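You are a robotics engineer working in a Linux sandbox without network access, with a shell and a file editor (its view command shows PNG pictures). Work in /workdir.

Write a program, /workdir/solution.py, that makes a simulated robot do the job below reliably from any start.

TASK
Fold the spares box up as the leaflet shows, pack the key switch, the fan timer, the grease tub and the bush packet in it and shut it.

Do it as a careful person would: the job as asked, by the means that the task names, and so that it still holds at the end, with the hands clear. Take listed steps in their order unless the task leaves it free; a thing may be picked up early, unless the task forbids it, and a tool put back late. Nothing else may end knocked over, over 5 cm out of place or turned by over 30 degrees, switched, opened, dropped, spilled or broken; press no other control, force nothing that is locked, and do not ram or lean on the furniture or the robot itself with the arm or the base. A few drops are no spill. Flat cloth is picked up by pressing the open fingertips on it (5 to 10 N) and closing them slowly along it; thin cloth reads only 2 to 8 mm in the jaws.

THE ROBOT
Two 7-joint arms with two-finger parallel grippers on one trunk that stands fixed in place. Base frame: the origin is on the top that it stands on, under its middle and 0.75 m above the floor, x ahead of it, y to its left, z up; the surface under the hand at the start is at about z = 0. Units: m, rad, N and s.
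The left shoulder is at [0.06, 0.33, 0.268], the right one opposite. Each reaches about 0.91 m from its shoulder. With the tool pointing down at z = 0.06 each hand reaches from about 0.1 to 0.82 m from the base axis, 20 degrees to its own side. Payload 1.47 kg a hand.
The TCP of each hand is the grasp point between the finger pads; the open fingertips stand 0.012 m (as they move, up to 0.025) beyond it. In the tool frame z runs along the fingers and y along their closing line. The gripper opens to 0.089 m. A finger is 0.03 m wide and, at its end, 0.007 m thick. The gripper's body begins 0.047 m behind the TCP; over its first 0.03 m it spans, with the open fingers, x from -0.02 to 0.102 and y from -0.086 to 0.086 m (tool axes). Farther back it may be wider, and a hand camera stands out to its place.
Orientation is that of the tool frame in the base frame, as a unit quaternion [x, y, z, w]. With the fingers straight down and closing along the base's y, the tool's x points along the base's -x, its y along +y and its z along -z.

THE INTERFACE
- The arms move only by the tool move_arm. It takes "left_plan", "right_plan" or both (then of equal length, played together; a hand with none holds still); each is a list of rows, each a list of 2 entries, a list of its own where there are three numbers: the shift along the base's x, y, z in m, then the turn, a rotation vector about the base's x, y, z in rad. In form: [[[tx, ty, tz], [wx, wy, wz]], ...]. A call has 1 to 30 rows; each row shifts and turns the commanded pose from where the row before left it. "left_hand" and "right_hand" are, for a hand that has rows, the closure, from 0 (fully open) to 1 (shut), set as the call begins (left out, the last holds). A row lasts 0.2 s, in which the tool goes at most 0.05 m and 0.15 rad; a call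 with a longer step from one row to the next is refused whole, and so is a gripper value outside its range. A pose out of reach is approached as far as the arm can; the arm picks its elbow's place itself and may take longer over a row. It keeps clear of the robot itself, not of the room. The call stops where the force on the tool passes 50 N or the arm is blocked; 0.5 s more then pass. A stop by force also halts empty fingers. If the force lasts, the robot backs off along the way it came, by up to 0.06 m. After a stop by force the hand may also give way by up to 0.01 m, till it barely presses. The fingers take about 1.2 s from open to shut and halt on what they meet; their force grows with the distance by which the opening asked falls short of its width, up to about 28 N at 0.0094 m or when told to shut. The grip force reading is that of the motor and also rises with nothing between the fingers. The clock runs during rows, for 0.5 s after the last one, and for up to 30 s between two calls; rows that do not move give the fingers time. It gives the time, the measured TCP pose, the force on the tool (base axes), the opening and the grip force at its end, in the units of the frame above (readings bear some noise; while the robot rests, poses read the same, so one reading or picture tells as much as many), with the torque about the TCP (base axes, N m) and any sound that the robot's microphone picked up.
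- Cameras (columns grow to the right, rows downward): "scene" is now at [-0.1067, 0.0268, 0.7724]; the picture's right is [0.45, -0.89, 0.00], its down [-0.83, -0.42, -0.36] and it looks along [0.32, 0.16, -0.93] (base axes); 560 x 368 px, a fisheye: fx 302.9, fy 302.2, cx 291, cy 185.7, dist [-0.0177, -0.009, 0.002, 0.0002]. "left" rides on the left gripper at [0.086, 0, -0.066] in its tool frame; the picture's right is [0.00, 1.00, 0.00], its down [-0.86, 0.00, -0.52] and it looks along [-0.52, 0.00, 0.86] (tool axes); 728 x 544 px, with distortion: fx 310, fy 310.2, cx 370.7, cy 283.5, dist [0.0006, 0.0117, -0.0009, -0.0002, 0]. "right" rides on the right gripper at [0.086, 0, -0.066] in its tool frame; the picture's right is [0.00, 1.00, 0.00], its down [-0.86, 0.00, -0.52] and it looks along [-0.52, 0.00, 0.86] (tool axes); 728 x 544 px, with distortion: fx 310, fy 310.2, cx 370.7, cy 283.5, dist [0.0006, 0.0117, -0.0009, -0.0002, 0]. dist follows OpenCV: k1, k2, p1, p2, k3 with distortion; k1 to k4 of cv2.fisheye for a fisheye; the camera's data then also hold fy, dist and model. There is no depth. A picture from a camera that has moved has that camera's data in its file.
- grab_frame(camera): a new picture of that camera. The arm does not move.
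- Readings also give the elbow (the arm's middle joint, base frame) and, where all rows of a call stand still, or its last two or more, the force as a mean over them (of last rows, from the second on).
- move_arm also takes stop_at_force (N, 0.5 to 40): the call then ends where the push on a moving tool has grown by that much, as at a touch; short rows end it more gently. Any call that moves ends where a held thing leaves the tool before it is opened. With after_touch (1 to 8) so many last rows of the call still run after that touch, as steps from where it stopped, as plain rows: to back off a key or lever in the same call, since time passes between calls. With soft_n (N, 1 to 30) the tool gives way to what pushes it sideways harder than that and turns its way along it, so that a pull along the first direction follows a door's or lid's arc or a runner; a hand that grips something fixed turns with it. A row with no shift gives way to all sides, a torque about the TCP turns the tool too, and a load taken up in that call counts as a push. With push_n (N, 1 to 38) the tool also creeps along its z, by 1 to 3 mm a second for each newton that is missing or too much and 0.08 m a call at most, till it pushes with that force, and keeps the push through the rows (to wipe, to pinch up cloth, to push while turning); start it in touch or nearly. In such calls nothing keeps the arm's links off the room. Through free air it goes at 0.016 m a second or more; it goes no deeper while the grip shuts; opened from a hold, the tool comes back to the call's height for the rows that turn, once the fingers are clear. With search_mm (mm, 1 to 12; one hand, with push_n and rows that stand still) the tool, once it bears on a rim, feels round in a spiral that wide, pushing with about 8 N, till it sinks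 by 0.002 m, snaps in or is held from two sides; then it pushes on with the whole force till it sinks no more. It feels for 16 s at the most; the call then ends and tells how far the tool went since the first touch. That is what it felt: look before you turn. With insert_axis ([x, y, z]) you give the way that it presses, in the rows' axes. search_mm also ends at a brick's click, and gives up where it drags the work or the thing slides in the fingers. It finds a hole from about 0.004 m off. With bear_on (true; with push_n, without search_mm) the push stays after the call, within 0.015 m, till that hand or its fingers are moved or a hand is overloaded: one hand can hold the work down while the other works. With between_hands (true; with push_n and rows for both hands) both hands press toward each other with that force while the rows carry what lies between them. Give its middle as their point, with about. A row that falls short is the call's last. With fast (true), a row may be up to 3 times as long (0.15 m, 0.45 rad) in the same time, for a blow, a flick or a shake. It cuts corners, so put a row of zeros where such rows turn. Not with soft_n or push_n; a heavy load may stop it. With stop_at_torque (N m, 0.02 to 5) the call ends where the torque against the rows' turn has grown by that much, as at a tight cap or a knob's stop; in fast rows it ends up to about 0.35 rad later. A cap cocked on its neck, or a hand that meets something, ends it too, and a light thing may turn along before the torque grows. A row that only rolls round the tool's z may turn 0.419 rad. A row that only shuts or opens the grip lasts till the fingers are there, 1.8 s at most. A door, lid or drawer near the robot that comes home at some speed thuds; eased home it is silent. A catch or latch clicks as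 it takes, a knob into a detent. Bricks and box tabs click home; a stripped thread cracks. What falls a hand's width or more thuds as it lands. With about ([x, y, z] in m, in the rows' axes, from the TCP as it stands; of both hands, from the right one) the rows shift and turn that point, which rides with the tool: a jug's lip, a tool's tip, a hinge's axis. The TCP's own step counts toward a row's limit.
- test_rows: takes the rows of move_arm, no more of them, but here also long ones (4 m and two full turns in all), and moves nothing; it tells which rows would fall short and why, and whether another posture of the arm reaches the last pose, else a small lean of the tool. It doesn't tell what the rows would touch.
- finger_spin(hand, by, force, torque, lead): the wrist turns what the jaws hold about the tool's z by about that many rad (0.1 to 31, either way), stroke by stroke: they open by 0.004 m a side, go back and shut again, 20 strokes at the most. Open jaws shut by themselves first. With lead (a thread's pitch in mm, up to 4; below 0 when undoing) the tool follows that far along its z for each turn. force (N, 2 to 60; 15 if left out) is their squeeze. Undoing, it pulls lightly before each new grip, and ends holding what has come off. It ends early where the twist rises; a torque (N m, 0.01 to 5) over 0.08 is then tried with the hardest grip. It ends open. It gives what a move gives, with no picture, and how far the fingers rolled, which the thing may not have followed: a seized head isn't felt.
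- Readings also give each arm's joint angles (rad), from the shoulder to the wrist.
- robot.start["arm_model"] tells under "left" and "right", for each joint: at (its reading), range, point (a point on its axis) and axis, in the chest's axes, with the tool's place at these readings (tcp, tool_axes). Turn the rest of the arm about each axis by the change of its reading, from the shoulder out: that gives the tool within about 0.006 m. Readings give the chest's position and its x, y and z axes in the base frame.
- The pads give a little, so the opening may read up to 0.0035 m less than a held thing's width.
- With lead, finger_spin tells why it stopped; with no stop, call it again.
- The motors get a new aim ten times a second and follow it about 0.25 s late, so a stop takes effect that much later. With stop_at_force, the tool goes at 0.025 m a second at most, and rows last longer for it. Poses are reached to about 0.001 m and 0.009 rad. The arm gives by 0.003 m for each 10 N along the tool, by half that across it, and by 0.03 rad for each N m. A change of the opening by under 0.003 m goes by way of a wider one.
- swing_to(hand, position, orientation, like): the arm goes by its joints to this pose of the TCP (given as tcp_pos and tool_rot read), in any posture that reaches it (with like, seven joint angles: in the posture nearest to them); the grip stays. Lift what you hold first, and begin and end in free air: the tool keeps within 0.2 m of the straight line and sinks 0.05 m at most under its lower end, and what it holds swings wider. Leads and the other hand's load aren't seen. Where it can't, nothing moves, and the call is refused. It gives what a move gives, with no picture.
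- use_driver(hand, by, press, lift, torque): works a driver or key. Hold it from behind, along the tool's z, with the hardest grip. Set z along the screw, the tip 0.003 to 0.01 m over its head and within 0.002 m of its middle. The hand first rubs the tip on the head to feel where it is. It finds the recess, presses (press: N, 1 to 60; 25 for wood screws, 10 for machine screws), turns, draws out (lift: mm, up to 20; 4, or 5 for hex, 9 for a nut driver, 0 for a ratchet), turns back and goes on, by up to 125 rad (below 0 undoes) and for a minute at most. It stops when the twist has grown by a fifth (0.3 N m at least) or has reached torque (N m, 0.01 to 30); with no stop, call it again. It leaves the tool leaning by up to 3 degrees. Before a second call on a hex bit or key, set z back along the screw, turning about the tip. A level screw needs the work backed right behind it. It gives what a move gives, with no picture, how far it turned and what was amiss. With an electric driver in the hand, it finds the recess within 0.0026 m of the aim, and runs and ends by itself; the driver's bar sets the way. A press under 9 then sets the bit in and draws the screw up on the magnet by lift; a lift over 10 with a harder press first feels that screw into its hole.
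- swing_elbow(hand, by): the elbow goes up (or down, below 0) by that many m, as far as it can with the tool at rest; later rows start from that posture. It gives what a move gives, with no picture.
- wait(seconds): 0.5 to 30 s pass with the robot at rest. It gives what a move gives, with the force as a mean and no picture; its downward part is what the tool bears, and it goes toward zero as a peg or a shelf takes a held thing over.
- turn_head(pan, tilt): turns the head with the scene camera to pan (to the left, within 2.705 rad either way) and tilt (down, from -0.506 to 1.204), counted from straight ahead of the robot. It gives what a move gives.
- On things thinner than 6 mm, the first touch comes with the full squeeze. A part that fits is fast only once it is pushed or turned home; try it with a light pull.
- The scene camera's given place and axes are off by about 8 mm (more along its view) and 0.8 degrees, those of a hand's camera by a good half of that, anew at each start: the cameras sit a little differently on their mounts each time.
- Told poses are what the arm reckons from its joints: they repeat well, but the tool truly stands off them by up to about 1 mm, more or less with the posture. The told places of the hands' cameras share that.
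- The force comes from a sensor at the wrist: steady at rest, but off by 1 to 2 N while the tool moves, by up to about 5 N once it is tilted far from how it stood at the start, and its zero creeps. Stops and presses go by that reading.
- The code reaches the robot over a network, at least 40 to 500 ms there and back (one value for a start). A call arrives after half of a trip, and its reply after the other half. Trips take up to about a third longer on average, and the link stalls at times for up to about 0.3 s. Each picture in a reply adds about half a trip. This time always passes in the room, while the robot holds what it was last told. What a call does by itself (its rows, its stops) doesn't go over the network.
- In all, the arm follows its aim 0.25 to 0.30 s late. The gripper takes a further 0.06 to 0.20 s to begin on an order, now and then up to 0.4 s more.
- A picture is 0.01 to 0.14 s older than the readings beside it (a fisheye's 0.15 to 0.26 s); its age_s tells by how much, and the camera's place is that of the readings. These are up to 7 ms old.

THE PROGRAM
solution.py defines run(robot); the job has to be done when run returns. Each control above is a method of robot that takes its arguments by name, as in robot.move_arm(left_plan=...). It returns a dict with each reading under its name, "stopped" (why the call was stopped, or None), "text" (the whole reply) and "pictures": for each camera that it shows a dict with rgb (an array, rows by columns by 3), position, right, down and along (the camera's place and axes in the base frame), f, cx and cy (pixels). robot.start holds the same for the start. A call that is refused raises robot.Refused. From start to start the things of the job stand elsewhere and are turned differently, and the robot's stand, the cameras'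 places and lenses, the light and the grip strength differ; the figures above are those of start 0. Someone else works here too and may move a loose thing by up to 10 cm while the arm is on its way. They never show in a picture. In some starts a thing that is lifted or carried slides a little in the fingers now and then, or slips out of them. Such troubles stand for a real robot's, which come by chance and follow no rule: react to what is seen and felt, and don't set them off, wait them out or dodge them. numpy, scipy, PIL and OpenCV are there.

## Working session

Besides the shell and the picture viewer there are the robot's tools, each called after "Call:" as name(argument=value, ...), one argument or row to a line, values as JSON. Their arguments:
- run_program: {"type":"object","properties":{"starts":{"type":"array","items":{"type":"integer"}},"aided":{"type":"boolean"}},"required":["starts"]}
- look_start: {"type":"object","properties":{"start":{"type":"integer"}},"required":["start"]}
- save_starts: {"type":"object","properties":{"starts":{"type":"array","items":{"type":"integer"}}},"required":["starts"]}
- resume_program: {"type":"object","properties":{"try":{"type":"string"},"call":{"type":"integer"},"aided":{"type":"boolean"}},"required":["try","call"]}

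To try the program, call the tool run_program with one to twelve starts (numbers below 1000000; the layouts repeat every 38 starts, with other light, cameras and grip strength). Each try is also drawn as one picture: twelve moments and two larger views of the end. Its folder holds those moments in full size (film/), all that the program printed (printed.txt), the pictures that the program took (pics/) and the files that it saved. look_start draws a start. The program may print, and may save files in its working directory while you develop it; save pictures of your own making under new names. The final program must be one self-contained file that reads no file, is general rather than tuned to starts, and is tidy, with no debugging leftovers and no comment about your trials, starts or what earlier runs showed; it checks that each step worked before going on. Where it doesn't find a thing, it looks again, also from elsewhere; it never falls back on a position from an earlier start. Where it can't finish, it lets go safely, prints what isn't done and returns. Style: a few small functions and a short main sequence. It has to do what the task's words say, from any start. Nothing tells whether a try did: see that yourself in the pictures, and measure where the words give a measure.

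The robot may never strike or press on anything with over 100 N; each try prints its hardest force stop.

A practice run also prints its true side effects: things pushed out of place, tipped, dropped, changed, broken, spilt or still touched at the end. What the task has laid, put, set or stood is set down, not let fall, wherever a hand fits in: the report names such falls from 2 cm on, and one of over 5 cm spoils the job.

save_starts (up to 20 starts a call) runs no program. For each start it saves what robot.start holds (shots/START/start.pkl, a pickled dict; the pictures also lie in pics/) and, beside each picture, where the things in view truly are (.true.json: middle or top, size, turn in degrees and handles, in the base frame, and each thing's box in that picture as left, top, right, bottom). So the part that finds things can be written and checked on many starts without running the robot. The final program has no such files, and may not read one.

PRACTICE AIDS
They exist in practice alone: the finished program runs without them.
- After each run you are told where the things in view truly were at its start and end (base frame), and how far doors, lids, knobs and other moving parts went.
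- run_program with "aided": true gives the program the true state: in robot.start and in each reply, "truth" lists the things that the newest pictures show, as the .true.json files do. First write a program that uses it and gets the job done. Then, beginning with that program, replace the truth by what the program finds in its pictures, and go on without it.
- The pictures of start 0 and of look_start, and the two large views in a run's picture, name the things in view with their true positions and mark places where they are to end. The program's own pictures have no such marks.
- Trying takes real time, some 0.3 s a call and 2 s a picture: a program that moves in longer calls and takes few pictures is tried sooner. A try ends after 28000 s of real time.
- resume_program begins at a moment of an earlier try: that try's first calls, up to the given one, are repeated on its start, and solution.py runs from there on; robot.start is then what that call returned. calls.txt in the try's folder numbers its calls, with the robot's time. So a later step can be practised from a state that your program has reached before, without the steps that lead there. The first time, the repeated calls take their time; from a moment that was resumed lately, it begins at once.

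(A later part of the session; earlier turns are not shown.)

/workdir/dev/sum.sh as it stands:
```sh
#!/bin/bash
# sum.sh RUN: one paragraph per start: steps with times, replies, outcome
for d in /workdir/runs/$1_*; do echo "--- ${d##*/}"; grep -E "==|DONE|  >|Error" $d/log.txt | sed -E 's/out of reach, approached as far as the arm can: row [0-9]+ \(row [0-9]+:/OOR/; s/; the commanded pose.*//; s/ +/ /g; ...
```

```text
truly, at the start (base frame, m): spares box middle [0.192, -0.145, 0.002], turned -100.0 degrees; key switch middle [0.311, 0.335, 0.022], turned -163.0 degrees; spares box inside top [0.193, -0.145, 0.003], turned -100.0 degrees; fan timer middle [0.351, 0.253, 0.024], turned -163.0 degrees; grease tub middle [0.262, 0.221, 0.022], turned -163.0 degrees; bush packet middle [0.219, 0.302, 0.019], turned -73.0 degrees; box leaflet middle [0.607, -0.035, 0.133], turned -92.0 degrees; spares box left lid wing middle [0.392, -0.08, 0.002], turned to 0.0 degrees (shut 90.0, open 0.0); spares box left back ear middle [0.303, -0.054, 0.002], turned to 0.0 degrees (shut 90.0, open 0.0); spares box lid flap middle [0.455, -0.192, 0.002], turned to 0.0 degrees (shut 90.0, open 0.0); spares box lid middle [0.372, -0.177, 0.002], turned to 0.0 degrees (shut 90.0, open 0.0); spares box left side middle [0.211, -0.038, 0.002], turned to 0.0 degrees (shut 90.0, open 0.0); spares box back wall middle [0.285, -0.161, 0.002], turned to -0.0 degrees (shut 90.0, open 0.0); spares tray middle [0.292, 0.277, 0.007], turned -163.0 degrees; spares box right lid wing middle [0.358, -0.275, 0.002], turned to 0.0 degrees (shut 90.0, open 0.0); fan head tray middle [0.56, -0.02, 0.645], turned -90.0 degrees
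truly, at the end (base frame, m): spares box middle [0.359, 0.058, 0.002], turned 179.0 degrees; key switch middle [0.302, 0.049, 0.017], turned -93.0 degrees; spares box inside top [0.359, 0.057, 0.003], turned 179.0 degrees; fan timer middle [0.354, 0.02, 0.019], turned -180.0 degrees; grease tub middle [0.357, 0.077, 0.017], turned -150.0 degrees; bush packet middle [0.411, 0.047, 0.014], turned -92.0 degrees; spares box lid flap middle [0.358, 0.006, 0.165], turned to 81.9 degrees (shut 90.0, open 0.0); spares box lid middle [0.357, -0.026, 0.102], turned to 50.9 degrees (shut 90.0, open 0.0); spares box right lid wing middle [0.275, -0.007, 0.101], turned to 87.4 degrees (shut 90.0, open 0.0); spares box left lid wing middle [0.44, -0.011, 0.101], turned to 88.3 degrees (shut 90.0, open 0.0); spares box wall top middle [0.361, 0.127, 0.047], turned to 87.2 degrees (shut 90.0, open 0.0); spares box inner wall middle [0.361, 0.123, 0.025], turned to 91.9 degrees (shut 90.0, open 0.0); spares box front wall middle [0.361, 0.13, 0.024], turned to 89.3 degrees (shut 90.0, open 0.0); spares box back wall middle [0.357, -0.027, 0.019], turned to 51.9 degrees (shut 90.0, open 0.0); spares box right back ear middle [0.296, -0.009, 0.024], turned to 88.3 degrees (shut 90.0, open 0.0); spares box left back ear middle [0.419, -0.012, 0.024], turned to 89.5 degrees (shut 90.0, open 0.0)
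truly, parts that move: spares box left lid wing turns from 90 (shut) to 0 (open) degrees: 0 at the start, -0.1 to 155.4 on the way, 88.3 at the end; spares box left back ear turns from 90 (shut) to 0 (open) degrees: 0 at the start, -27.9 to 171.4 on the way, 89.5 at the end; spares box lid flap turns from 90 (shut) to 0 (open) degrees: 0 at the start, 0 to 139.7 on the way, 81.9 at the end; spares box lid turns from 90 (shut) to 0 (open) degrees: 0 at the start, -0.2 to 89.3 on the way, 50.9 at the end; spares box left side turns from 90 (shut) to 0 (open) degrees: 0 at the start, -0.1 to 146.7 on the way, 90 at the end; spares box back wall turns from 90 (shut) to 0 (open) degrees: -0 at the start, -0.2 to 90.9 on the way, 51.9 at the end; spares box right lid wing turns from 90 (shut) to 0 (open) degrees: 0 at the start, 0 to 154.3 on the way, 87.4 at the end; spares box left front ear turns from 90 (shut) to 0 (open) degrees: -0 at the start, -27.9 to 172 on the way, 89.6 at the end
Not done: the lid could not be folded

start 10: the program ran to its end; ended at 1085 s after 615 calls; force stops 1, the hardest at 52 N; side effects: none; picture: runs/045_start10/film.png
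truly, at the start (base frame, m): spares box middle [0.173, -0.137, 0.002], turned -145.0 degrees; key switch middle [0.261, 0.188, 0.022], turned -56.0 degrees; spares box inside top [0.174, -0.138, 0.003], turned -145.0 degrees; fan timer middle [0.327, 0.251, 0.024], turned -56.0 degrees; grease tub middle [0.385, 0.175, 0.022], turned -56.0 degrees; bush packet middle [0.32, 0.11, 0.019], turned 34.0 degrees; box leaflet middle [0.607, -0.132, 0.133], turned -87.0 degrees; spares box left back ear middle [0.316, -0.151, 0.002], turned to 0.0 degrees (shut 90.0, open 0.0); spares box left lid wing middle [0.361, -0.232, 0.002], turned to 0.0 degrees (shut 90.0, open 0.0); rim cap middle [0.442, 0.28, 0.645], turned -90.0 degrees; rim cap middle [0.442, 0.235, 0.645], turned -90.0 degrees; spares box left side middle [0.263, -0.074, 0.002], turned to 0.0 degrees (shut 90.0, open 0.0); spares tray middle [0.322, 0.187, 0.007], turned -56.0 degrees; rim cap middle [0.442, 0.19, 0.645], turned -90.0 degrees; fan vane middle [0.442, 0.12, 0.655], turned 0.0 degrees; spares box left front ear middle [0.207, 0.005, 0.002], turned to -0.0 degrees (shut 90.0, open 0.0)
truly, at the end (base frame, m): spares box inside top [0.359, -0.046, 0.003], turned 178.0 degrees; spares box wall top middle [0.361, 0.024, 0.047], turned to 85.4 degrees (shut 90.0, open 0.0); spares box lid middle [0.359, -0.051, 0.043], turned to 95.4 degrees (shut 90.0, open 0.0); spares box inner wall middle [0.361, 0.021, 0.025], turned to 93.6 degrees (shut 90.0, open 0.0); spares box front wall middle [0.361, 0.028, 0.024], turned to 89.4 degrees (shut 90.0, open 0.0); spares box lid flap middle [0.361, 0.016, 0.022], turned to 84.2 degrees (shut 90.0, open 0.0); spares box back wall middle [0.356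, -0.117, 0.024], turned to 87.4 degrees (shut 90.0, open 0.0); spares box right lid wing middle [0.276, -0.046, 0.026], turned to 87.6 degrees (shut 90.0, open 0.0); spares box left lid wing middle [0.441, -0.052, 0.026], turned to 88.0 degrees (shut 90.0, open 0.0); spares box right side middle [0.272, -0.041, 0.024], turned to 89.7 degrees (shut 90.0, open 0.0); spares box left side middle [0.445, -0.047, 0.024], turned to 90.2 degrees (shut 90.0, open 0.0); spares tray middle [0.322, 0.187, 0.007], turned -56.0 degrees; box leaflet middle [0.607, -0.132, 0.133], turned -87.0 degrees; rim cap middle [0.442, -0.23, 0.645], turned -90.0 degrees; rim cap middle [0.442, -0.275, 0.645], turned -90.0 degrees; fan vane middle [0.442, -0.02, 0.655], turned 0.0 degrees
truly, parts that move: spares box left back ear turns from 90 (shut) to 0 (open) degrees: 0 at the start, -27.9 to 172 on the way, 89.4 at the end; spares box left lid wing turns from 90 (shut) to 0 (open) degrees: 0 at the start, 0 to 155 on the way, 88 at the end; spares box left side turns from 90 (shut) to 0 (open) degrees: 0 at the start, 0 to 146.7 on the way, 90.2 at the end; spares box left front ear turns from 90 (shut) to 0 (open) degrees: -0 at the start, -27.9 to 168.7 on the way, 89.6 at the end; spares box back wall turns from 90 (shut) to 0 (open) degrees: -0 at the start, -0.7 to 90.8 on the way, 87.4 at the end; spares box front wall turns from 90 (shut) to 0 (open) degrees: -0 at the start, -0 to 92.3 on the way, 89.4 at the end; spares box lid turns from 90 (shut) to 0 (open) degrees: 0 at the start, -0.4 to 95.4 on the way, 95.4 at the end; spares box wall top turns from 90 (shut) to 0 (open) degrees: -0 at the start, -0.1 to 94.4 on the way, 85.4 at the end

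start 13: the program ran to its end; ended at 1107 s after 625 calls; force stops 0; side effects: none; picture: runs/045_start13/film.png
truly, at the start (base frame, m): spares box middle [0.207, 0.224, 0.002], turned -176.0 degrees; key switch middle [0.314, 0.584, 0.022], turned 129.0 degrees; spares box inside top [0.207, 0.222, 0.003], turned -176.0 degrees; fan timer middle [0.253, 0.516, 0.024], turned 129.0 degrees; grease tub middle [0.19, 0.587, 0.022], turned 129.0 degrees; bush packet middle [0.249, 0.657, 0.019], turned -141.0 degrees; box leaflet middle [0.584, 0.1, 0.133], turned -82.0 degrees; spares box left lid wing middle [0.319, 0.045, 0.002], turned to 0.0 degrees (shut 90.0, open 0.0); spares box left back ear middle [0.323, 0.138, 0.002], turned to 0.0 degrees (shut 90.0, open 0.0); spares box lid middle [0.221, 0.041, 0.002], turned to 0.0 degrees (shut 90.0, open 0.0); spares box lid flap middle [0.227, -0.043, 0.002], turned to 0.0 degrees (shut 90.0, open 0.0); spares box left side middle [0.316, 0.232, 0.002], turned to 0.0 degrees (shut 90.0, open 0.0); blue work shorts middle [0.39, -0.255, 0.029], its own corners (two of the hem, then the upper outer ends) [[0.356, -0.301, 0.002], [0.452, -0.29, 0.001], [0.458, -0.296, 0.035], [0.391, -0.342, 0.001]], the middle of its top edge [0.479, -0.244, 0.055], 24% lying open; spares box back wall middle [0.214, 0.13, 0.002], turned to -0.0 degrees (shut 90.0, open 0.0); spares tray middle [0.253, 0.58, 0.007], turned 129.0 degrees; fan vane middle [0.442, 0.21, 0.655], turned 0.0 degrees
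truly, at the end (base frame, m): spares box wall top middle [0.354, 0.265, 0.047], turned to 87.9 degrees (shut 90.0, open 0.0); spares box lid middle [0.354, 0.189, 0.047], turned to 92.1 degrees (shut 90.0, open 0.0); spares box lid flap middle [0.354, 0.256, 0.03], turned to 87.3 degrees (shut 90.0, open 0.0); spares box inner wall middle [0.354, 0.261, 0.025], turned to 91.2 degrees (shut 90.0, open 0.0); spares box front wall middle [0.354, 0.268, 0.024], turned to 89.3 degrees (shut 90.0, open 0.0); spares box back wall middle [0.353, 0.123, 0.024], turned to 87.1 degrees (shut 90.0, open 0.0); spares box right lid wing middle [0.271, 0.193, 0.031], turned to 89.0 degrees (shut 90.0, open 0.0); spares box left lid wing middle [0.436, 0.191, 0.031], turned to 89.3 degrees (shut 90.0, open 0.0); spares box right side middle [0.267, 0.197, 0.024], turned to 89.6 degrees (shut 90.0, open 0.0); spares box left side middle [0.44, 0.196, 0.024], turned to 89.9 degrees (shut 90.0, open 0.0); box leaflet middle [0.584, 0.1, 0.133], turned -82.0 degrees; blue work shorts middle [0.39, -0.255, 0.029], its own corners (two of the hem, then the upper outer ends) [[0.356, -0.301, 0.002], [0.452, -0.29, 0.001], [0.458, -0.295, 0.035], [0.391, -0.342, 0.001]], the middle of its top edge [0.479, -0.243, 0.055], 24% lying open; rim cap middle [0.442, 0.025, 0.645], turned -90.0 degrees; rim cap middle [0.442, 0.07, 0.645], turned -90.0 degrees; rim cap middle [0.442, -0.02, 0.645], turned -90.0 degrees; fan vane middle [0.442, 0.28, 0.655], turned 0.0 degrees
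truly, parts that move: spares box left lid wing turns from 90 (shut) to 0 (open) degrees: 0 at the start, -0.1 to 156.3 on the way, 89.3 at the end; spares box left back ear turns from 90 (shut) to 0 (open) degrees: 0 at the start, -27.9 to 168.6 on the way, 89.8 at the end; spares box lid turns from 90 (shut) to 0 (open) degrees: 0 at the start, -0.3 to 92.9 on the way, 92.1 at the end; spares box lid flap turns from 90 (shut) to 0 (open) degrees: 0 at the start, 0 to 140.5 on the way, 87.3 at the end; spares box left side turns from 90 (shut) to 0 (open) degrees: 0 at the start, -0.1 to 146.7 on the way, 89.9 at the end; spares box back wall turns from 90 (shut) to 0 (open) degrees: -0 at the start, -0.6 to 90.8 on the way, 87.1 at the end; spares box right lid wing turns from 90 (shut) to 0 (open) degrees: 0 at the start, 0 to 153.3 on the way, 89 at the end; spares box right back ear turns from 90 (shut) to 0 (open) degrees: 0 at the start, -24.1 to 150.3 on the way, 89.1 at the end

start 15: the program ran to its end; ended at 1245 s after 742 calls; force stops 0; side effects: none; picture: runs/045_start15/film.png
truly, at the start (base frame, m): spares box middle [0.142, -0.171, 0.002], turned -103.0 degrees; key switch middle [0.258, 0.062, 0.022], turned 83.0 degrees; spares box inside top [0.144, -0.172, 0.003], turned -103.0 degrees; fan timer middle [0.167, 0.058, 0.024], turned 83.0 degrees; grease tub middle [0.173, 0.153, 0.022], turned 83.0 degrees; bush packet middle [0.264, 0.159, 0.019], turned 173.0 degrees; spares box lid flap middle [0.403, -0.232, 0.002], turned to 0.0 degrees (shut 90.0, open 0.0); box leaflet middle [0.623, -0.216, 0.133], turned -93.0 degrees; spares box lid middle [0.321, -0.213, 0.002], turned to 0.0 degrees (shut 90.0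, open 0.0); spares tray middle [0.212, 0.103, 0.007], turned 83.0 degrees; fan vane middle [0.442, -0.26, 0.655], turned 0.0 degrees; fan vane middle [0.442, -0.19, 0.655], turned 0.0 degrees; rim cap middle [0.442, -0.33, 0.645], turned -90.0 degrees; spares box right lid wing middle [0.301, -0.31, 0.002], turned to 0.0 degrees (shut 90.0, open 0.0); spares box left lid wing middle [0.346, -0.117, 0.002], turned to 0.0 degrees (shut 90.0, open 0.0); spinner nut middle [0.522, -0.275, 0.649], turned -90.0 degrees
truly, at the end (base frame, m): spares box middle [0.366, -0.112, 0.002], turned 177.0 degrees; key switch middle [0.31, -0.119, 0.017], turned -93.0 degrees; spares box inside top [0.365, -0.114, 0.003], turned 177.0 degrees; fan timer middle [0.359, -0.15, 0.019], turned 179.0 degrees; grease tub middle [0.36, -0.094, 0.017], turned 125.0 degrees; bush packet middle [0.416, -0.125, 0.014], turned -93.0 degrees; spares box lid flap middle [0.363, -0.163, 0.165], turned to 81.1 degrees (shut 90.0, open 0.0); spares box lid middle [0.361, -0.196, 0.102], turned to 51.2 degrees (shut 90.0, open 0.0); spares box right lid wing middle [0.28, -0.175, 0.101], turned to 87.4 degrees (shut 90.0, open 0.0); spares box left lid wing middle [0.445, -0.183, 0.101], turned to 87.9 degrees (shut 90.0, open 0.0); spares box wall top middle [0.369, -0.044, 0.047], turned to 86.5 degrees (shut 90.0, open 0.0); spares box inner wall middle [0.369, -0.047, 0.025], turned to 92.6 degrees (shut 90.0, open 0.0); spares box front wall middle [0.369, -0.04, 0.024], turned to 89.4 degrees (shut 90.0, open 0.0); spares box back wall middle [0.361, -0.198, 0.019], turned to 51.8 degrees (shut 90.0, open 0.0); spares box right back ear middle [0.301, -0.178, 0.024], turned to 88.2 degrees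 (shut 90.0, open 0.0); spares box left back ear middle [0.423, -0.184, 0.024], turned to 89.3 degrees (shut 90.0, open 0.0)
truly, parts that move: spares box lid flap turns from 90 (shut) to 0 (open) degrees: 0 at the start, 0 to 142.6 on the way, 81.1 at the end; spares box lid turns from 90 (shut) to 0 (open) degrees: 0 at the start, -0.2 to 91.2 on the way, 51.2 at the end; spares box right lid wing turns from 90 (shut) to 0 (open) degrees: 0 at the start, 0 to 153 on the way, 87.4 at the end; spares box left lid wing turns from 90 (shut) to 0 (open) degrees: 0 at the start, 0 to 155.2 on the way, 87.9 at the end; spares box back wall turns from 90 (shut) to 0 (open) degrees: -0 at the start, -0.2 to 90.8 on the way, 51.8 at the end; spares box right back ear turns from 90 (shut) to 0 (open) degrees: 0 at the start, -26.5 to 156.5 on the way, 88.2 at the end; spares box left back ear turns from 90 (shut) to 0 (open) degrees: 0 at the start, -27.9 to 169.1 on the way, 89.3 at the end; spares box right side turns from 90 (shut) to 0 (open) degrees: 0 at the start, 0 to 145.7 on the way, 89.6 at the end
Not done: the lid could not be folded

start 23: the program ran to its end; ended at 1176 s after 712 calls; force stops 0; side effects: none; picture: runs/045_start23/film.png
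truly, at the start (base frame, m): spares box middle [0.189, -0.158, 0.002], turned -62.0 degrees; key switch middle [0.23, 0.217, 0.022], turned 17.0 degrees; spares box inside top [0.19, -0.157, 0.003], turned -62.0 degrees; fan timer middle [0.189, 0.299, 0.024], turned 17.0 degrees; grease tub middle [0.278, 0.332, 0.022], turned 17.0 degrees; bush packet middle [0.321, 0.251, 0.019], turned 107.0 degrees; box leaflet middle [0.586, -0.001, 0.133], turned -83.0 degrees; spares box lid flap middle [0.426, -0.033, 0.002], turned to 0.0 degrees (shut 90.0, open 0.0); spares box lid middle [0.351, -0.072, 0.002], turned to 0.0 degrees (shut 90.0, open 0.0); spares box left lid wing middle [0.307, 0.017, 0.002], turned to 0.0 degrees (shut 90.0, open 0.0); spares box right lid wing middle [0.399, -0.158, 0.002], turned to 0.0 degrees (shut 90.0, open 0.0); fan head tray middle [0.56, -0.02, 0.645], turned -90.0 degrees; fan vane middle [0.442, 0.05, 0.655], turned 0.0 degrees; spares box back wall middle [0.272, -0.114, 0.002], turned to -0.0 degrees (shut 90.0, open 0.0); fan vane middle [0.442, -0.02, 0.655], turned 0.0 degrees; spares box left back ear middle [0.221, -0.017, 0.002], turned to 0.0 degrees (shut 90.0, open 0.0)
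truly, at the end (base frame, m): spares box middle [0.357, 0.059, 0.002], turned 179.0 degrees; key switch middle [0.299, 0.043, 0.017], turned 92.0 degrees; spares box inside top [0.356, 0.057, 0.003], turned 179.0 degrees; fan timer middle [0.348, 0.02, 0.019], turned 94.0 degrees; grease tub middle [0.35, 0.077, 0.017], turned -9.0 degrees; bush packet middle [0.408, 0.048, 0.014], turned 89.0 degrees; spares box lid flap middle [0.356, 0.005, 0.166], turned to 81.4 degrees (shut 90.0, open 0.0); spares box lid middle [0.356, -0.026, 0.102], turned to 50.3 degrees (shut 90.0, open 0.0); spares box right lid wing middle [0.273, -0.008, 0.101], turned to 87.4 degrees (shut 90.0, open 0.0); spares box left lid wing middle [0.438, -0.01, 0.101], turned to 89.5 degrees (shut 90.0, open 0.0); spares box wall top middle [0.357, 0.128, 0.047], turned to 86.8 degrees (shut 90.0, open 0.0); spares box inner wall middle [0.357, 0.124, 0.025], turned to 92.3 degrees (shut 90.0, open 0.0); spares box front wall middle [0.357, 0.131, 0.024], turned to 89.4 degrees (shut 90.0, open 0.0); spares box back wall middle [0.356, -0.026, 0.019], turned to 51.7 degrees (shut 90.0, open 0.0); spares box right back ear middle [0.294, -0.009, 0.024], turned to 88.2 degrees (shut 90.0, open 0.0); spares box right side middle [0.27, 0.06, 0.024], turned to 89.5 degrees (shut 90.0, open 0.0)
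truly, parts that move: spares box lid flap turns from 90 (shut) to 0 (open) degrees: 0 at the start, 0 to 140.6 on the way, 81.4 at the end; spares box lid turns from 90 (shut) to 0 (open) degrees: 0 at the start, -0.2 to 89.9 on the way, 50.3 at the end; spares box left lid wing turns from 90 (shut) to 0 (open) degrees: 0 at the start, 0 to 155.7 on the way, 89.5 at the end; spares box right lid wing turns from 90 (shut) to 0 (open) degrees: 0 at the start, -0.1 to 153.7 on the way, 87.4 at the end; spares box back wall turns from 90 (shut) to 0 (open) degrees: -0 at the start, -0.2 to 90.7 on the way, 51.7 at the end; spares box left back ear turns from 90 (shut) to 0 (open) degrees: 0 at the start, -27.9 to 167.2 on the way, 90.8 at the end; spares box left side turns from 90 (shut) to 0 (open) degrees: 0 at the start, 0 to 146.7 on the way, 89.9 at the end; spares box right back ear turns from 90 (shut) to 0 (open) degrees: 0 at the start, -24.9 to 155.8 on the way, 88.2 at the end
Not done: the lid could not be folded

start 27: the program ran to its end; ended at 674 s after 330 calls; force stops 0; side effects: none; picture: runs/045_start27/film.png
truly, at the start (base frame, m): spares box middle [0.049, -0.157, 0.002], turned -85.0 degrees; key switch middle [0.22, 0.107, 0.022], turned 8.0 degrees; spares box inside top [0.051, -0.157, 0.003], turned -85.0 degrees; fan timer middle [0.193, 0.194, 0.024], turned 8.0 degrees; grease tub middle [0.287, 0.212, 0.022], turned 8.0 degrees; bush packet middle [0.315, 0.125, 0.019], turned 98.0 degrees; box leaflet middle [0.544, -0.146, 0.133], turned -85.0 degrees; spares box lid flap middle [0.316, -0.135, 0.002], turned to 0.0 degrees (shut 90.0, open 0.0); spares box lid middle [0.232, -0.142, 0.002],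 turned to -0.0 degrees (shut 90.0, open 0.0); spares box right lid wing middle [0.243, -0.24, 0.002], turned to 0.0 degrees (shut 90.0, open 0.0); spares tray middle [0.248, 0.161, 0.007], turned 8.0 degrees; spares box left lid wing middle [0.227, -0.043, 0.002], turned to 0.0 degrees (shut 90.0, open 0.0); rim cap middle [0.392, 0.23, 0.645], turned -90.0 degrees; rim cap middle [0.392, 0.185, 0.645], turned -90.0 degrees; fan head tray middle [0.51, -0.07, 0.645], turned -90.0 degrees; rim cap middle [0.392, 0.14, 0.645], turned -90.0 degrees
truly, at the end (base frame, m): spares box middle [0.287, -0.159, 0.002], turned -179.0 degrees; key switch middle [0.22, 0.107, 0.022], turned 8.0 degrees; spares box inside top [0.287, -0.161, 0.003], turned -179.0 degrees; fan timer middle [0.193, 0.194, 0.024], turned 8.0 degrees; grease tub middle [0.287, 0.212, 0.022], turned 8.0 degrees; bush packet middle [0.315, 0.125, 0.019], turned 98.0 degrees; spares box right front ear middle [0.224, -0.09, 0.027], turned to 85.8 degrees (shut 90.0, open 0.0); spares box left front ear middle [0.345, -0.092, 0.026], turned to 95.8 degrees (shut 90.0, open 0.0); spares box left side middle [0.375, -0.157, 0.024], turned to 86.0 degrees (shut 90.0, open 0.0); spares box right side middle [0.198, -0.161, 0.024], turned to 83.2 degrees (shut 90.0, open 0.0); spares box right back ear middle [0.224, -0.228, 0.027], turned to 90.8 degrees (shut 90.0, open 0.0); spares box lid middle [0.291, -0.342, 0.002], turned to -0.1 degrees (shut 90.0, open 0.0); spares box left back ear middle [0.351, -0.223, 0.026], turned to 96.9 degrees (shut 90.0, open 0.0); spares box front wall middle [0.285, -0.065, 0.002], turned to 0.2 degrees (shut 90.0, open 0.0); spares box wall top middle [0.284, -0.039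, 0.002], turned to 3.3 degrees (shut 90.0, open 0.0); spares box back wall middle [0.289, -0.253, 0.002], turned to 0.0 degrees (shut 90.0, open 0.0)
truly, parts that move: spares box lid flap turns from 90 (shut) to 0 (open) degrees: 0 at the start, 0 to 0.1 on the way, 0.1 at the end; spares box lid turns from 90 (shut) to 0 (open) degrees: -0 at the start, -0.3 to 0.1 on the way, -0.1 at the end; spares box right lid wing turns from 90 (shut) to 0 (open) degrees: 0 at the start, 0 to 0.1 on the way, 0.1 at the end; spares box left lid wing turns from 90 (shut) to 0 (open) degrees: 0 at the start, 0 to 0.1 on the way, 0.1 at the end; spares box back wall turns from 90 (shut) to 0 (open) degrees: -0 at the start, -0.2 to 1.5 on the way, 0 at the end; spares box left back ear turns from 90 (shut) to 0 (open) degrees: 0 at the start, -27.9 to 169.8 on the way, 96.9 at the end; spares box right back ear turns from 90 (shut) to 0 (open) degrees: 0 at the start, -26.9 to 158.7 on the way, 90.8 at the end; spares box left side turns from 90 (shut) to 0 (open) degrees: 0 at the start, -0.1 to 146.7 on the way, 86 at the end
Not done: the front wall could not be locked

start 29: the program ran to its end; ended at 1071 s after 583 calls; force stops 0; side effects: none; picture: runs/045_start29/film.png
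truly, at the start (base frame, m): spares box middle [0.129, -0.16, 0.002], turned -88.0 degrees; key switch middle [0.305, 0.176, 0.022], turned 165.0 degrees; spares box inside top [0.131, -0.16, 0.003], turned -88.0 degrees; fan timer middle [0.297, 0.085, 0.024], turned 165.0 degrees; grease tub middle [0.204, 0.104, 0.022], turned 165.0 degrees; bush packet middle [0.21, 0.195, 0.019], turned -105.0 degrees; spares box left lid wing middle [0.312, -0.055, 0.002], turned to 0.0 degrees (shut 90.0, open 0.0); spares box lid middle [0.312, -0.154, 0.002], turned to 0.0 degrees (shut 90.0, open 0.0); spares tray middle [0.259, 0.136, 0.007], turned 165.0 degrees; box leaflet middle [0.535, -0.149, 0.133], turned -102.0 degrees; spares box left back ear middle [0.219, -0.048, 0.002], turned to 0.0 degrees (shut 90.0, open 0.0); rim cap middle [0.392, 0.185, 0.645], turned -90.0 degrees; rim cap middle [0.392, 0.14, 0.645], turned -90.0 degrees; spares box lid flap middle [0.396, -0.152, 0.002], turned to 0.0 degrees (shut 90.0, open 0.0); spares box back wall middle [0.223, -0.157, 0.002], turned to -0.0 degrees (shut 90.0, open 0.0); rim cap middle [0.392, 0.23, 0.645], turned -90.0 degrees
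truly, at the end (base frame, m): spares box wall top middle [0.306, -0.02, 0.047], turned to 86.9 degrees (shut 90.0, open 0.0); spares box lid middle [0.304, -0.096, 0.047], turned to 92.3 degrees (shut 90.0, open 0.0); spares box lid flap middle [0.306, -0.029, 0.03], turned to 87.2 degrees (shut 90.0, open 0.0); spares box inner wall middle [0.306, -0.024, 0.025], turned to 92.1 degrees (shut 90.0, open 0.0); spares box front wall middle [0.306, -0.017, 0.024], turned to 89.4 degrees (shut 90.0, open 0.0); spares box back wall middle [0.303, -0.162, 0.024], turned to 87.1 degrees (shut 90.0, open 0.0); spares box left lid wing middle [0.386, -0.095, 0.03], turned to 90.0 degrees (shut 90.0, open 0.0); spares box right lid wing middle [0.223, -0.091, 0.03], turned to 90.4 degrees (shut 90.0, open 0.0); spares box left side middle [0.391, -0.091, 0.024], turned to 89.9 degrees (shut 90.0, open 0.0); spares box right side middle [0.218, -0.087, 0.024], turned to 89.7 degrees (shut 90.0, open 0.0); spares tray middle [0.259, 0.136, 0.007], turned 165.0 degrees; box leaflet middle [0.547, -0.151, 0.133], turned -99.0 degrees; rim cap middle [0.392, -0.28, 0.645], turned -90.0 degrees; rim cap middle [0.392, -0.325, 0.645], turned -90.0 degrees; fan vane middle [0.392, 0.0, 0.655], turned 0.0 degrees; fan vane middle [0.392, -0.07, 0.655], turned 0.0 degrees
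truly, parts that move: spares box left lid wing turns from 90 (shut) to 0 (open) degrees: 0 at the start, 0 to 156 on the way, 90 at the end; spares box lid turns from 90 (shut) to 0 (open) degrees: 0 at the start, -0.1 to 95.1 on the way, 92.3 at the end; spares box left back ear turns from 90 (shut) to 0 (open) degrees: 0 at the start, -27.9 to 171.9 on the way, 89.4 at the end; spares box lid flap turns from 90 (shut) to 0 (open) degrees: 0 at the start, 0 to 142.5 on the way, 87.2 at the end; spares box back wall turns from 90 (shut) to 0 (open) degrees: -0 at the start, -0.8 to 90.9 on the way, 87.1 at the end; spares box right lid wing turns from 90 (shut) to 0 (open) degrees: 0 at the start, -0.1 to 155.4 on the way, 90.4 at the end; spares box left side turns from 90 (shut) to 0 (open) degrees: 0 at the start, 0 to 146.6 on the way, 89.9 at the end; spares box right back ear turns from 90 (shut) to 0 (open) degrees: 0 at the start, -26 to 157.9 on the way, 89.4 at the end

start 31: the program ran to its end; ended at 1086 s after 625 calls; force stops 0; side effects: none; picture: runs/045_start31/film.png
truly, at the start (base frame, m): spares box middle [0.165, -0.098, 0.002], turned -119.0 degrees; key switch middle [0.279, 0.314, 0.022], turned -178.0 degrees; spares box inside top [0.166, -0.099, 0.003], turned -119.0 degrees; fan timer middle [0.297, 0.225, 0.024], turned -178.0 degrees; grease tub middle [0.203, 0.217, 0.022], turned -178.0 degrees; bush packet middle [0.182, 0.306, 0.019], turned -88.0 degrees; box leaflet middle [0.608, -0.017, 0.133], turned -90.0 degrees; spares box left lid wing middle [0.375, -0.102, 0.002], turned to 0.0 degrees (shut 90.0, open 0.0); spares box left back ear middle [0.3, -0.048, 0.002], turned to 0.0 degrees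 (shut 90.0, open 0.0); spares box left side middle [0.218, -0.003, 0.002], turned to 0.0 degrees (shut 90.0, open 0.0); spares box lid middle [0.325, -0.187, 0.002], turned to 0.0 degrees (shut 90.0, open 0.0); spares tray middle [0.246, 0.263, 0.007], turned -178.0 degrees; spares box back wall middle [0.247, -0.144, 0.002], turned to -0.0 degrees (shut 90.0, open 0.0); spares box lid flap middle [0.399, -0.228, 0.002], turned to 0.0 degrees (shut 90.0, open 0.0); spares box left front ear middle [0.133, 0.044, 0.002], turned to -0.0 degrees (shut 90.0, open 0.0); fan vane middle [0.442, 0.05, 0.655], turned 0.0 degrees
truly, at the end (base frame, m): spares box inside top [0.361, 0.056, 0.003], turned 180.0 degrees; spares box wall top middle [0.362, 0.126, 0.047], turned to 87.4 degrees (shut 90.0, open 0.0); spares box lid middle [0.361, 0.05, 0.044], turned to 94.6 degrees (shut 90.0, open 0.0); spares box inner wall middle [0.361, 0.122, 0.025], turned to 91.7 degrees (shut 90.0, open 0.0); spares box lid flap middle [0.361, 0.117, 0.024], turned to 85.0 degrees (shut 90.0, open 0.0); spares box front wall middle [0.362, 0.129, 0.024], turned to 89.4 degrees (shut 90.0, open 0.0); spares box back wall middle [0.36, -0.015, 0.024], turned to 87.3 degrees (shut 90.0, open 0.0); spares box right lid wing middle [0.278, 0.053, 0.027], turned to 87.6 degrees (shut 90.0, open 0.0); spares box left lid wing middle [0.443, 0.052, 0.027], turned to 89.1 degrees (shut 90.0, open 0.0); spares box right side middle [0.274, 0.058, 0.024], turned to 89.6 degrees (shut 90.0, open 0.0); spares box left side middle [0.447, 0.057, 0.024], turned to 90.2 degrees (shut 90.0, open 0.0); box leaflet middle [0.608, -0.017, 0.133], turned -90.0 degrees; spares tray middle [0.246, 0.263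, 0.007], turned -178.0 degrees; rim cap middle [0.442, 0.19, 0.645], turned -90.0 degrees; fan vane middle [0.442, 0.12, 0.655], turned 0.0 degrees; fan vane middle [0.442, -0.09, 0.655], turned 0.0 degrees
truly, parts that move: spares box left lid wing turns from 90 (shut) to 0 (open) degrees: 0 at the start, 0 to 156.1 on the way, 89.1 at the end; spares box left back ear turns from 90 (shut) to 0 (open) degrees: 0 at the start, -27.9 to 167.1 on the way, 89.4 at the end; spares box left side turns from 90 (shut) to 0 (open) degrees: 0 at the start, -0.1 to 146.8 on the way, 90.2 at the end; spares box lid turns from 90 (shut) to 0 (open) degrees: 0 at the start, -0.2 to 94.6 on the way, 94.6 at the end; spares box back wall turns from 90 (shut) to 0 (open) degrees: -0 at the start, -0.2 to 90.8 on the way, 87.3 at the end; spares box lid flap turns from 90 (shut) to 0 (open) degrees: 0 at the start, 0 to 140.1 on the way, 85 at the end; spares box left front ear turns from 90 (shut) to 0 (open) degrees: -0 at the start, -27.9 to 168.7 on the way, 89.6 at the end; spares box front wall turns from 90 (shut) to 0 (open) degrees: -0 at the start, -0 to 92.1 on the way, 89.4 at the end

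start 34: the program ran to its end; ended at 1224 s after 658 calls; force stops 0; side effects: none; picture: runs/045_start34/film.png
truly, at the start (base frame, m): spares box middle [0.191, -0.11, 0.002], turned -78.0 degrees; key switch middle [0.283, 0.133, 0.022], turned 76.0 degrees; spares box inside top [0.193, -0.11, 0.003], turned -78.0 degrees; fan timer middle [0.192, 0.14, 0.024], turned 76.0 degrees; grease tub middle [0.209, 0.233, 0.022], turned 76.0 degrees; bush packet middle [0.301, 0.229, 0.019], turned 166.0 degrees; spares box lid middle [0.37, -0.072, 0.002], turned to 0.0 degrees (shut 90.0, open 0.0); spares box lid flap middle [0.453, -0.054, 0.002], turned to 0.0 degrees (shut 90.0, open 0.0); spares box left lid wing middle [0.352, 0.026, 0.002], turned to 0.0 degrees (shut 90.0, open 0.0); spares box back wall middle [0.283, -0.09, 0.002], turned to -0.0 degrees (shut 90.0, open 0.0); spares box right lid wing middle [0.394, -0.168, 0.002], turned to 0.0 degrees (shut 90.0, open 0.0); spares box left back ear middle [0.26, 0.016, 0.002], turned to 0.0 degrees (shut 90.0, open 0.0); spares box right back ear middle [0.306, -0.197, 0.002], turned to 0.0 degrees (shut 90.0, open 0.0); box leaflet middle [0.596, -0.24, 0.133], turned -99.0 degrees; fan vane middle [0.442, -0.05, 0.655], turned 0.0 degrees; fan vane middle [0.442, -0.12, 0.655], turned 0.0 degrees
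truly, at the end (base frame, m): spares box middle [0.359, -0.026, 0.002], turned 179.0 degrees; key switch middle [0.303, -0.037, 0.017], turned 86.0 degrees; spares box inside top [0.359, -0.027, 0.003], turned 179.0 degrees; fan timer middle [0.355, -0.062, 0.019], turned 180.0 degrees; grease tub middle [0.355, -0.007, 0.017], turned 116.0 degrees; bush packet middle [0.41, -0.035, 0.014], turned -91.0 degrees; spares box lid flap middle [0.358, -0.102, 0.171], turned to 80.4 degrees (shut 90.0, open 0.0); spares box right lid wing middle [0.276, -0.104, 0.105], turned to 90.3 degrees (shut 90.0, open 0.0); spares box lid middle [0.357, -0.123, 0.103], turned to 41.8 degrees (shut 90.0, open 0.0); spares box left lid wing middle [0.439, -0.107, 0.105], turned to 90.7 degrees (shut 90.0, open 0.0); spares box wall top middle [0.36, 0.043, 0.047], turned to 86.8 degrees (shut 90.0, open 0.0); spares box right back ear middle [0.296, -0.092, 0.024], turned to 90.6 degrees (shut 90.0, open 0.0); spares box back wall middle [0.357, -0.112, 0.019], turned to 50.7 degrees (shut 90.0, open 0.0); spares box front wall middle [0.36, 0.046, 0.024], turned to 89.3 degrees (shut 90.0, open 0.0); spares box inner wall middle [0.36, 0.039, 0.025], turned to 92.3 degrees (shut 90.0, open 0.0); spares box right side middle [0.272, -0.024, 0.024], turned to 89.1 degrees (shut 90.0, open 0.0)
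truly, parts that move: spares box lid turns from 90 (shut) to 0 (open) degrees: 0 at the start, -0.1 to 73.9 on the way, 41.8 at the end; spares box lid flap turns from 90 (shut) to 0 (open) degrees: 0 at the start, 0 to 141.6 on the way, 80.4 at the end; spares box left lid wing turns from 90 (shut) to 0 (open) degrees: 0 at the start, 0 to 155.4 on the way, 90.7 at the end; spares box back wall turns from 90 (shut) to 0 (open) degrees: -0 at the start, -0.4 to 90.8 on the way, 50.7 at the end; spares box right lid wing turns from 90 (shut) to 0 (open) degrees: 0 at the start, -0.1 to 153.4 on the way, 90.3 at the end; spares box left back ear turns from 90 (shut) to 0 (open) degrees: 0 at the start, -27.7 to 169 on the way, 96.9 at the end; spares box right back ear turns from 90 (shut) to 0 (open) degrees: 0 at the start, -27.6 to 158.5 on the way, 90.6 at the end; spares box left side turns from 90 (shut) to 0 (open) degrees: 0 at the start, -0.1 to 146.2 on the way, 89.1 at the end
Not done: the box cannot be made out
```

```bash
cd /workdir; bash dev/sum.sh 045 "push|pressed|touch|held thing" 1300 | sed -E 's/ t=[0-9]+//g; s/\[[0-9]+\] ([a-z])/\1/g'
```

```text
--- 045_start0
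far side|near side|near back ear|far back ear|far front ear|near front ear|front wall|front wall|front wall|front wall|[309] NOT DONE the front wall could not be locked|
--- 045_start1
far side|near side|near back ear|near back ear|far back ear|far back ear|far front ear|near front ear|front wall|[245] > heard: click, click|far wing|tuck|near wing|back wall|back wall|key switch|fan timer|grease tub|bush packet|lid|lid|[534] > right hand OOR joint 1, 7 at its end (1 is at the shoulder); short by 0.007 m and 0.0 r|[538] > right hand OOR joint 1, 7 at its end (1 is at the shoulder); short by 0.006 m and 0.0 r|[541] > right hand OOR joint 1, 7 at its end (1 is at the shoulder); short by 0.006 m and 0.0 r|[544] > right hand OOR joint 1, 7 at its end (1 is at the shoulder); short by 0.004 m and 0.0 r|lid|lid|[592] > right hand OOR joint 1, 7 at its end (1 is at the shoulder); short by 0.005 m and 0.0 r|[596] > right hand OOR joint 1, 7 at its end (1 is at the shoulder); short by 0.006 m and 0.017|[599] > right hand OOR joint 1, 7 at its end (1 is at the shoulder); short by 0.006 m and 0.017|[602] > right hand OOR joint 1, 7 at its end (1 is at the shoulder); short by 0.004 m and 0.0 r|[608] NOT DONE the lid
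--- 045_start10
far side|near side|near back ear|far back ear|far back ear|far front ear|near front ear|near front ear|front wall|[266] > stop (right hand): F passed its limit at 52 N (the readings are from after the stop)|[269] > heard: click, click|far wing|tuck|near wing|back wall|back wall|key switch|fan timer|grease tub|bush packet|lid|lid|lid|lid|[615] DONE|
--- 045_start13
far side|near side|near back ear|near back ear|far back ear|far front ear|near front ear|front wall|front wall|front wall|[303] > heard: click, click|far wing|tuck|near wing|back wall|back wall|key switch|fan timer|grease tub|bush packet|lid|lid|[625] DONE|
--- 045_start15
far side|near side|near back ear|far back ear|far front ear|near front ear|front wall|front wall|front wall|front wall|[336] > heard: click, click|far wing|tuck|near wing|back wall|back wall|key switch|key switch|fan timer|fan timer|grease tub|bush packet|key switch|lid|lid|lid|lid|[742] NOT DONE the lid could not be folded|
--- 045_start23
far side|near side|near back ear|far back ear|far front ear|near front ear|front wall|front wall|[285] > heard: click, click|far wing|tuck|near wing|back wall|back wall|key switch|key switch|fan timer|grease tub|grease tub|bush packet|lid|lid|lid|lid|[712] NOT DONE the lid could not be folded|
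--- 045_start27
far side|near side|near back ear|far back ear|far front ear|near front ear|front wall|front wall|front wall|front wall|[330] NOT DONE the front wall could not be locked|
--- 045_start29
far side|near side|near back ear|far back ear|far front ear|near front ear|front wall|[279] > heard: click, click|far wing|tuck|near wing|back wall|back wall|key switch|fan timer|grease tub|bush packet|lid|lid|[583] DONE|
--- 045_start31
far side|near side|near back ear|far back ear|far front ear|near front ear|front wall|front wall|front wall|[287] > heard: click, click|far wing|tuck|near wing|back wall|back wall|key switch|fan timer|grease tub|bush packet|lid|lid|lid|[625] DONE|
--- 045_start34
far side|near side|near back ear|far back ear|far front ear|near front ear|front wall|front wall|[275] > heard: click, click|far wing|tuck|near wing|back wall|back wall|key switch|fan timer|grease tub|bush packet|bush packet|lid|lid|[658] NOT DONE the box cannot be made out|
--- 045_start5
far side|near side|near back ear|far back ear|far front ear|near front ear|near front ear|front wall|[259] > heard: click, click|far wing|tuck|near wing|back wall|back wall|key switch|fan timer|grease tub|grease tub|bush packet|lid|lid|lid|[601] DONE|
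--- 045_start7
far side|near side|near back ear|far back ear|far front ear|near front ear|front wall|front wall|front wall|front wall|[342] > heard: click, click|far wing|tuck|near wing|back wall|back wall|key switch|fan timer|grease tub|bush packet|bush packet|bush packet|bush packet|bush packet|lid|lid|lid|lid|[812] NOT DONE the lid could not be folded|
```

```bash
cd /workdir; cp solution.py /tmp/sol_045.py; for r in 0 27 13 15 7 31 23 34 1 5 10 29; do echo -n "$r: "; awk '/== front wall/{p=1} /== far wing/{p=0} p' runs/045_start$r/log.txt | grep -E "edge|lifted|pried" | sed -E 's/^\[[0-9]+\] +//; s/  +/ /g; s/ \[0. 0.\]//; s/lifted //; s/edge [-0-9.]+ /\n   /' | tr '\n' '|' | sed 's/|   /\n   /g' | cut -c1-120; echo; done | head -50
```

```text
0: 
   [0.5 0.2] [0. 7.6 1.4] 3.5 1.1|7.7 -0.2|6.6 -1.2|0.4 -3.0|pried 0.5|
   [-0. 0.1] [0.1 7.9 1.7] 3.8 2.1|7.9 -0.2|0.1 -4.0|0.3 -4.8|pried 0.5|
   [-0.4 0. ] [0.1 9.6 2.3] 4.1 1.5|8.4 -0.5|8.1 -1.8|-0.2 -4.6|pried 0.8|
   [-0.6 0. ] [1.1 9.5 1.7] 5.0 1.8|9.6 -0.2|9.1 -2.1|0.3 -4.9|pried 0.4|

27: 
   [ 0.2 -0.2] [0.3 7.5 1.8] 3.7 1.7|7.1 -0.3|5.8 -1.0|0.5 -4.4|pried 0.8|
   [ 0.1 -0.1] [-1.2 9.7 3.2] 4.5 2.0|9.0 -0.2|7.6 -1.3|0.3 -4.1|pried 0.9|
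   [0.3 0. ] [0.2 9. 2.3] 4.9 2.2|8.8 -0.4|8.3 -1.6|0.3 -4.6|pried 0.6|
   [-0.2 -0.1] [ 0.9 10. 0.8] 5.5 3.1|9.5 -0.5|8.3 -2.1|0.2 -5.8|pried 0.3|

13: 
   [2.1 0.1] [0.5 6.6 2.7] 2.9 -1.5|8.4 -0.4|6.3 -1.4|-0.3 -5.2|pried 0.8|
   [1.7 0.2] [-0.4 9.7 3.2] 2.7 -1.0|10.8 -0.2|5.5 -1.2|-0.2 -4.3|pried 0.8|
   [2.7 0. ] [-1. 12.1 3.3] 3.6 -1.1|12.5 -0.5|7.5 -1.5|1.9 -5.3|pried 19.8|

15: 
   [-0.6 -0.2] [-0.2 6.8 1.7] 4.8 1.5|7.0 -0.2|5.6 -1.6|0.2 -4.9|pried 0.4|
   [-0.6 -0.3] [-0.3 8.6 2.5] 5.0 1.4|7.8 -0.5|7.2 -1.5|-0.0 -4.9|pried 1.9|
   [-1.4 0.1] [-0.7 8.7 2.7] 5.5 1.4|7.2 -1.4|4.9 -3.7|1.6 -6.5|pried 21.2|
   [-19.2 -0.1] [-0.1 -0.5 0.3] 16.8 -0.1|-0.2 -12.7|-0.3 -12.7|0.1 -13.9|pried 47.5|

7: 
   [-0.5 -0. ] [0.9 6.8 0.3] 2.5 1.2|6.9 0.2|0.4 -3.3|0.5 -3.8|pried 0.3|
   [-0.4 -0.1] [0.6 9. 3.1] 3.6 0.7|7.0 -0.1|6.2 -1.6|0.8 -4.3|pried 0.6|
   [-0.7 -0. ] [-1.2 11.3 4.8] 4.9 0.3|9.4 -0.5|8.2 -2.0|0.3 -5.7|pried 0.3|
   [-0.8 0. ] [ 0.8 10.5 0.8] 4.3 1.3|8.3 -1.0|6.1 -2.8|3.2 -4.7|pried 16.9|

31: 
   [0.2 0.5] [0.1 6. 0.3] 3.4 0.9|6.4 -0.1|0.1 -3.3|0.1 -4.6|pried 0.3|
   [ 0.7 -0.3] [0.2 8.6 1. ] 3.8 0.9|8.0 -0.3|6.1 -1.5|0.1 -4.3|pried 0.7|
   [0.1 0. ] [-1.2 8.1 2.4] 4.6 1.5|9.6 -0.1|7.9 -1.6|2.6 -4.4|pried 18.7|

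23: 
   [1.7 0.2] [-0.7 7.3 2.1] 3.4 1.1|7.1 -0.4|6.7 -1.4|0.4 -4.0|pried 0.7|
   [ 1.3 -0.1] [-1.5 8.6 2.1] 3.7 1.4|7.8 -0.2|6.1 -1.6|2.6 -3.7|pried 19.4|

34: 
   [-0.9 0. ] [-1.2 8.3 3.4] 3.7 0.8|7.0 -0.0|6.0 -1.0|0.2 -4.1|pried 4.4|
   [-0.5 0.2] [-2.3 10.6 4.8] 4.6 0.8|6.1 -1.8|3.3 -4.0|0.7 -6.5|pried 22.8|

1: 
   [2.3 0. ] [0.1 6.7 1.5] 2.6 -0.6|7.0 -0.2|6.0 -1.1|0.7 -4.1|pried 22.8|

5: 
   [-0.1 0.2] [1.2 7.3 2.5] 4.0 1.4|6.2 -0.2|6.8 -1.5|4.3 -2.9|pried 19.6|

10: 
   [-1.1 0. ] [1. 5.7 2.2] 3.2 1.1|5.4 -0.4|5.8 -1.4|1.6 -3.5|pried 21.9|
```

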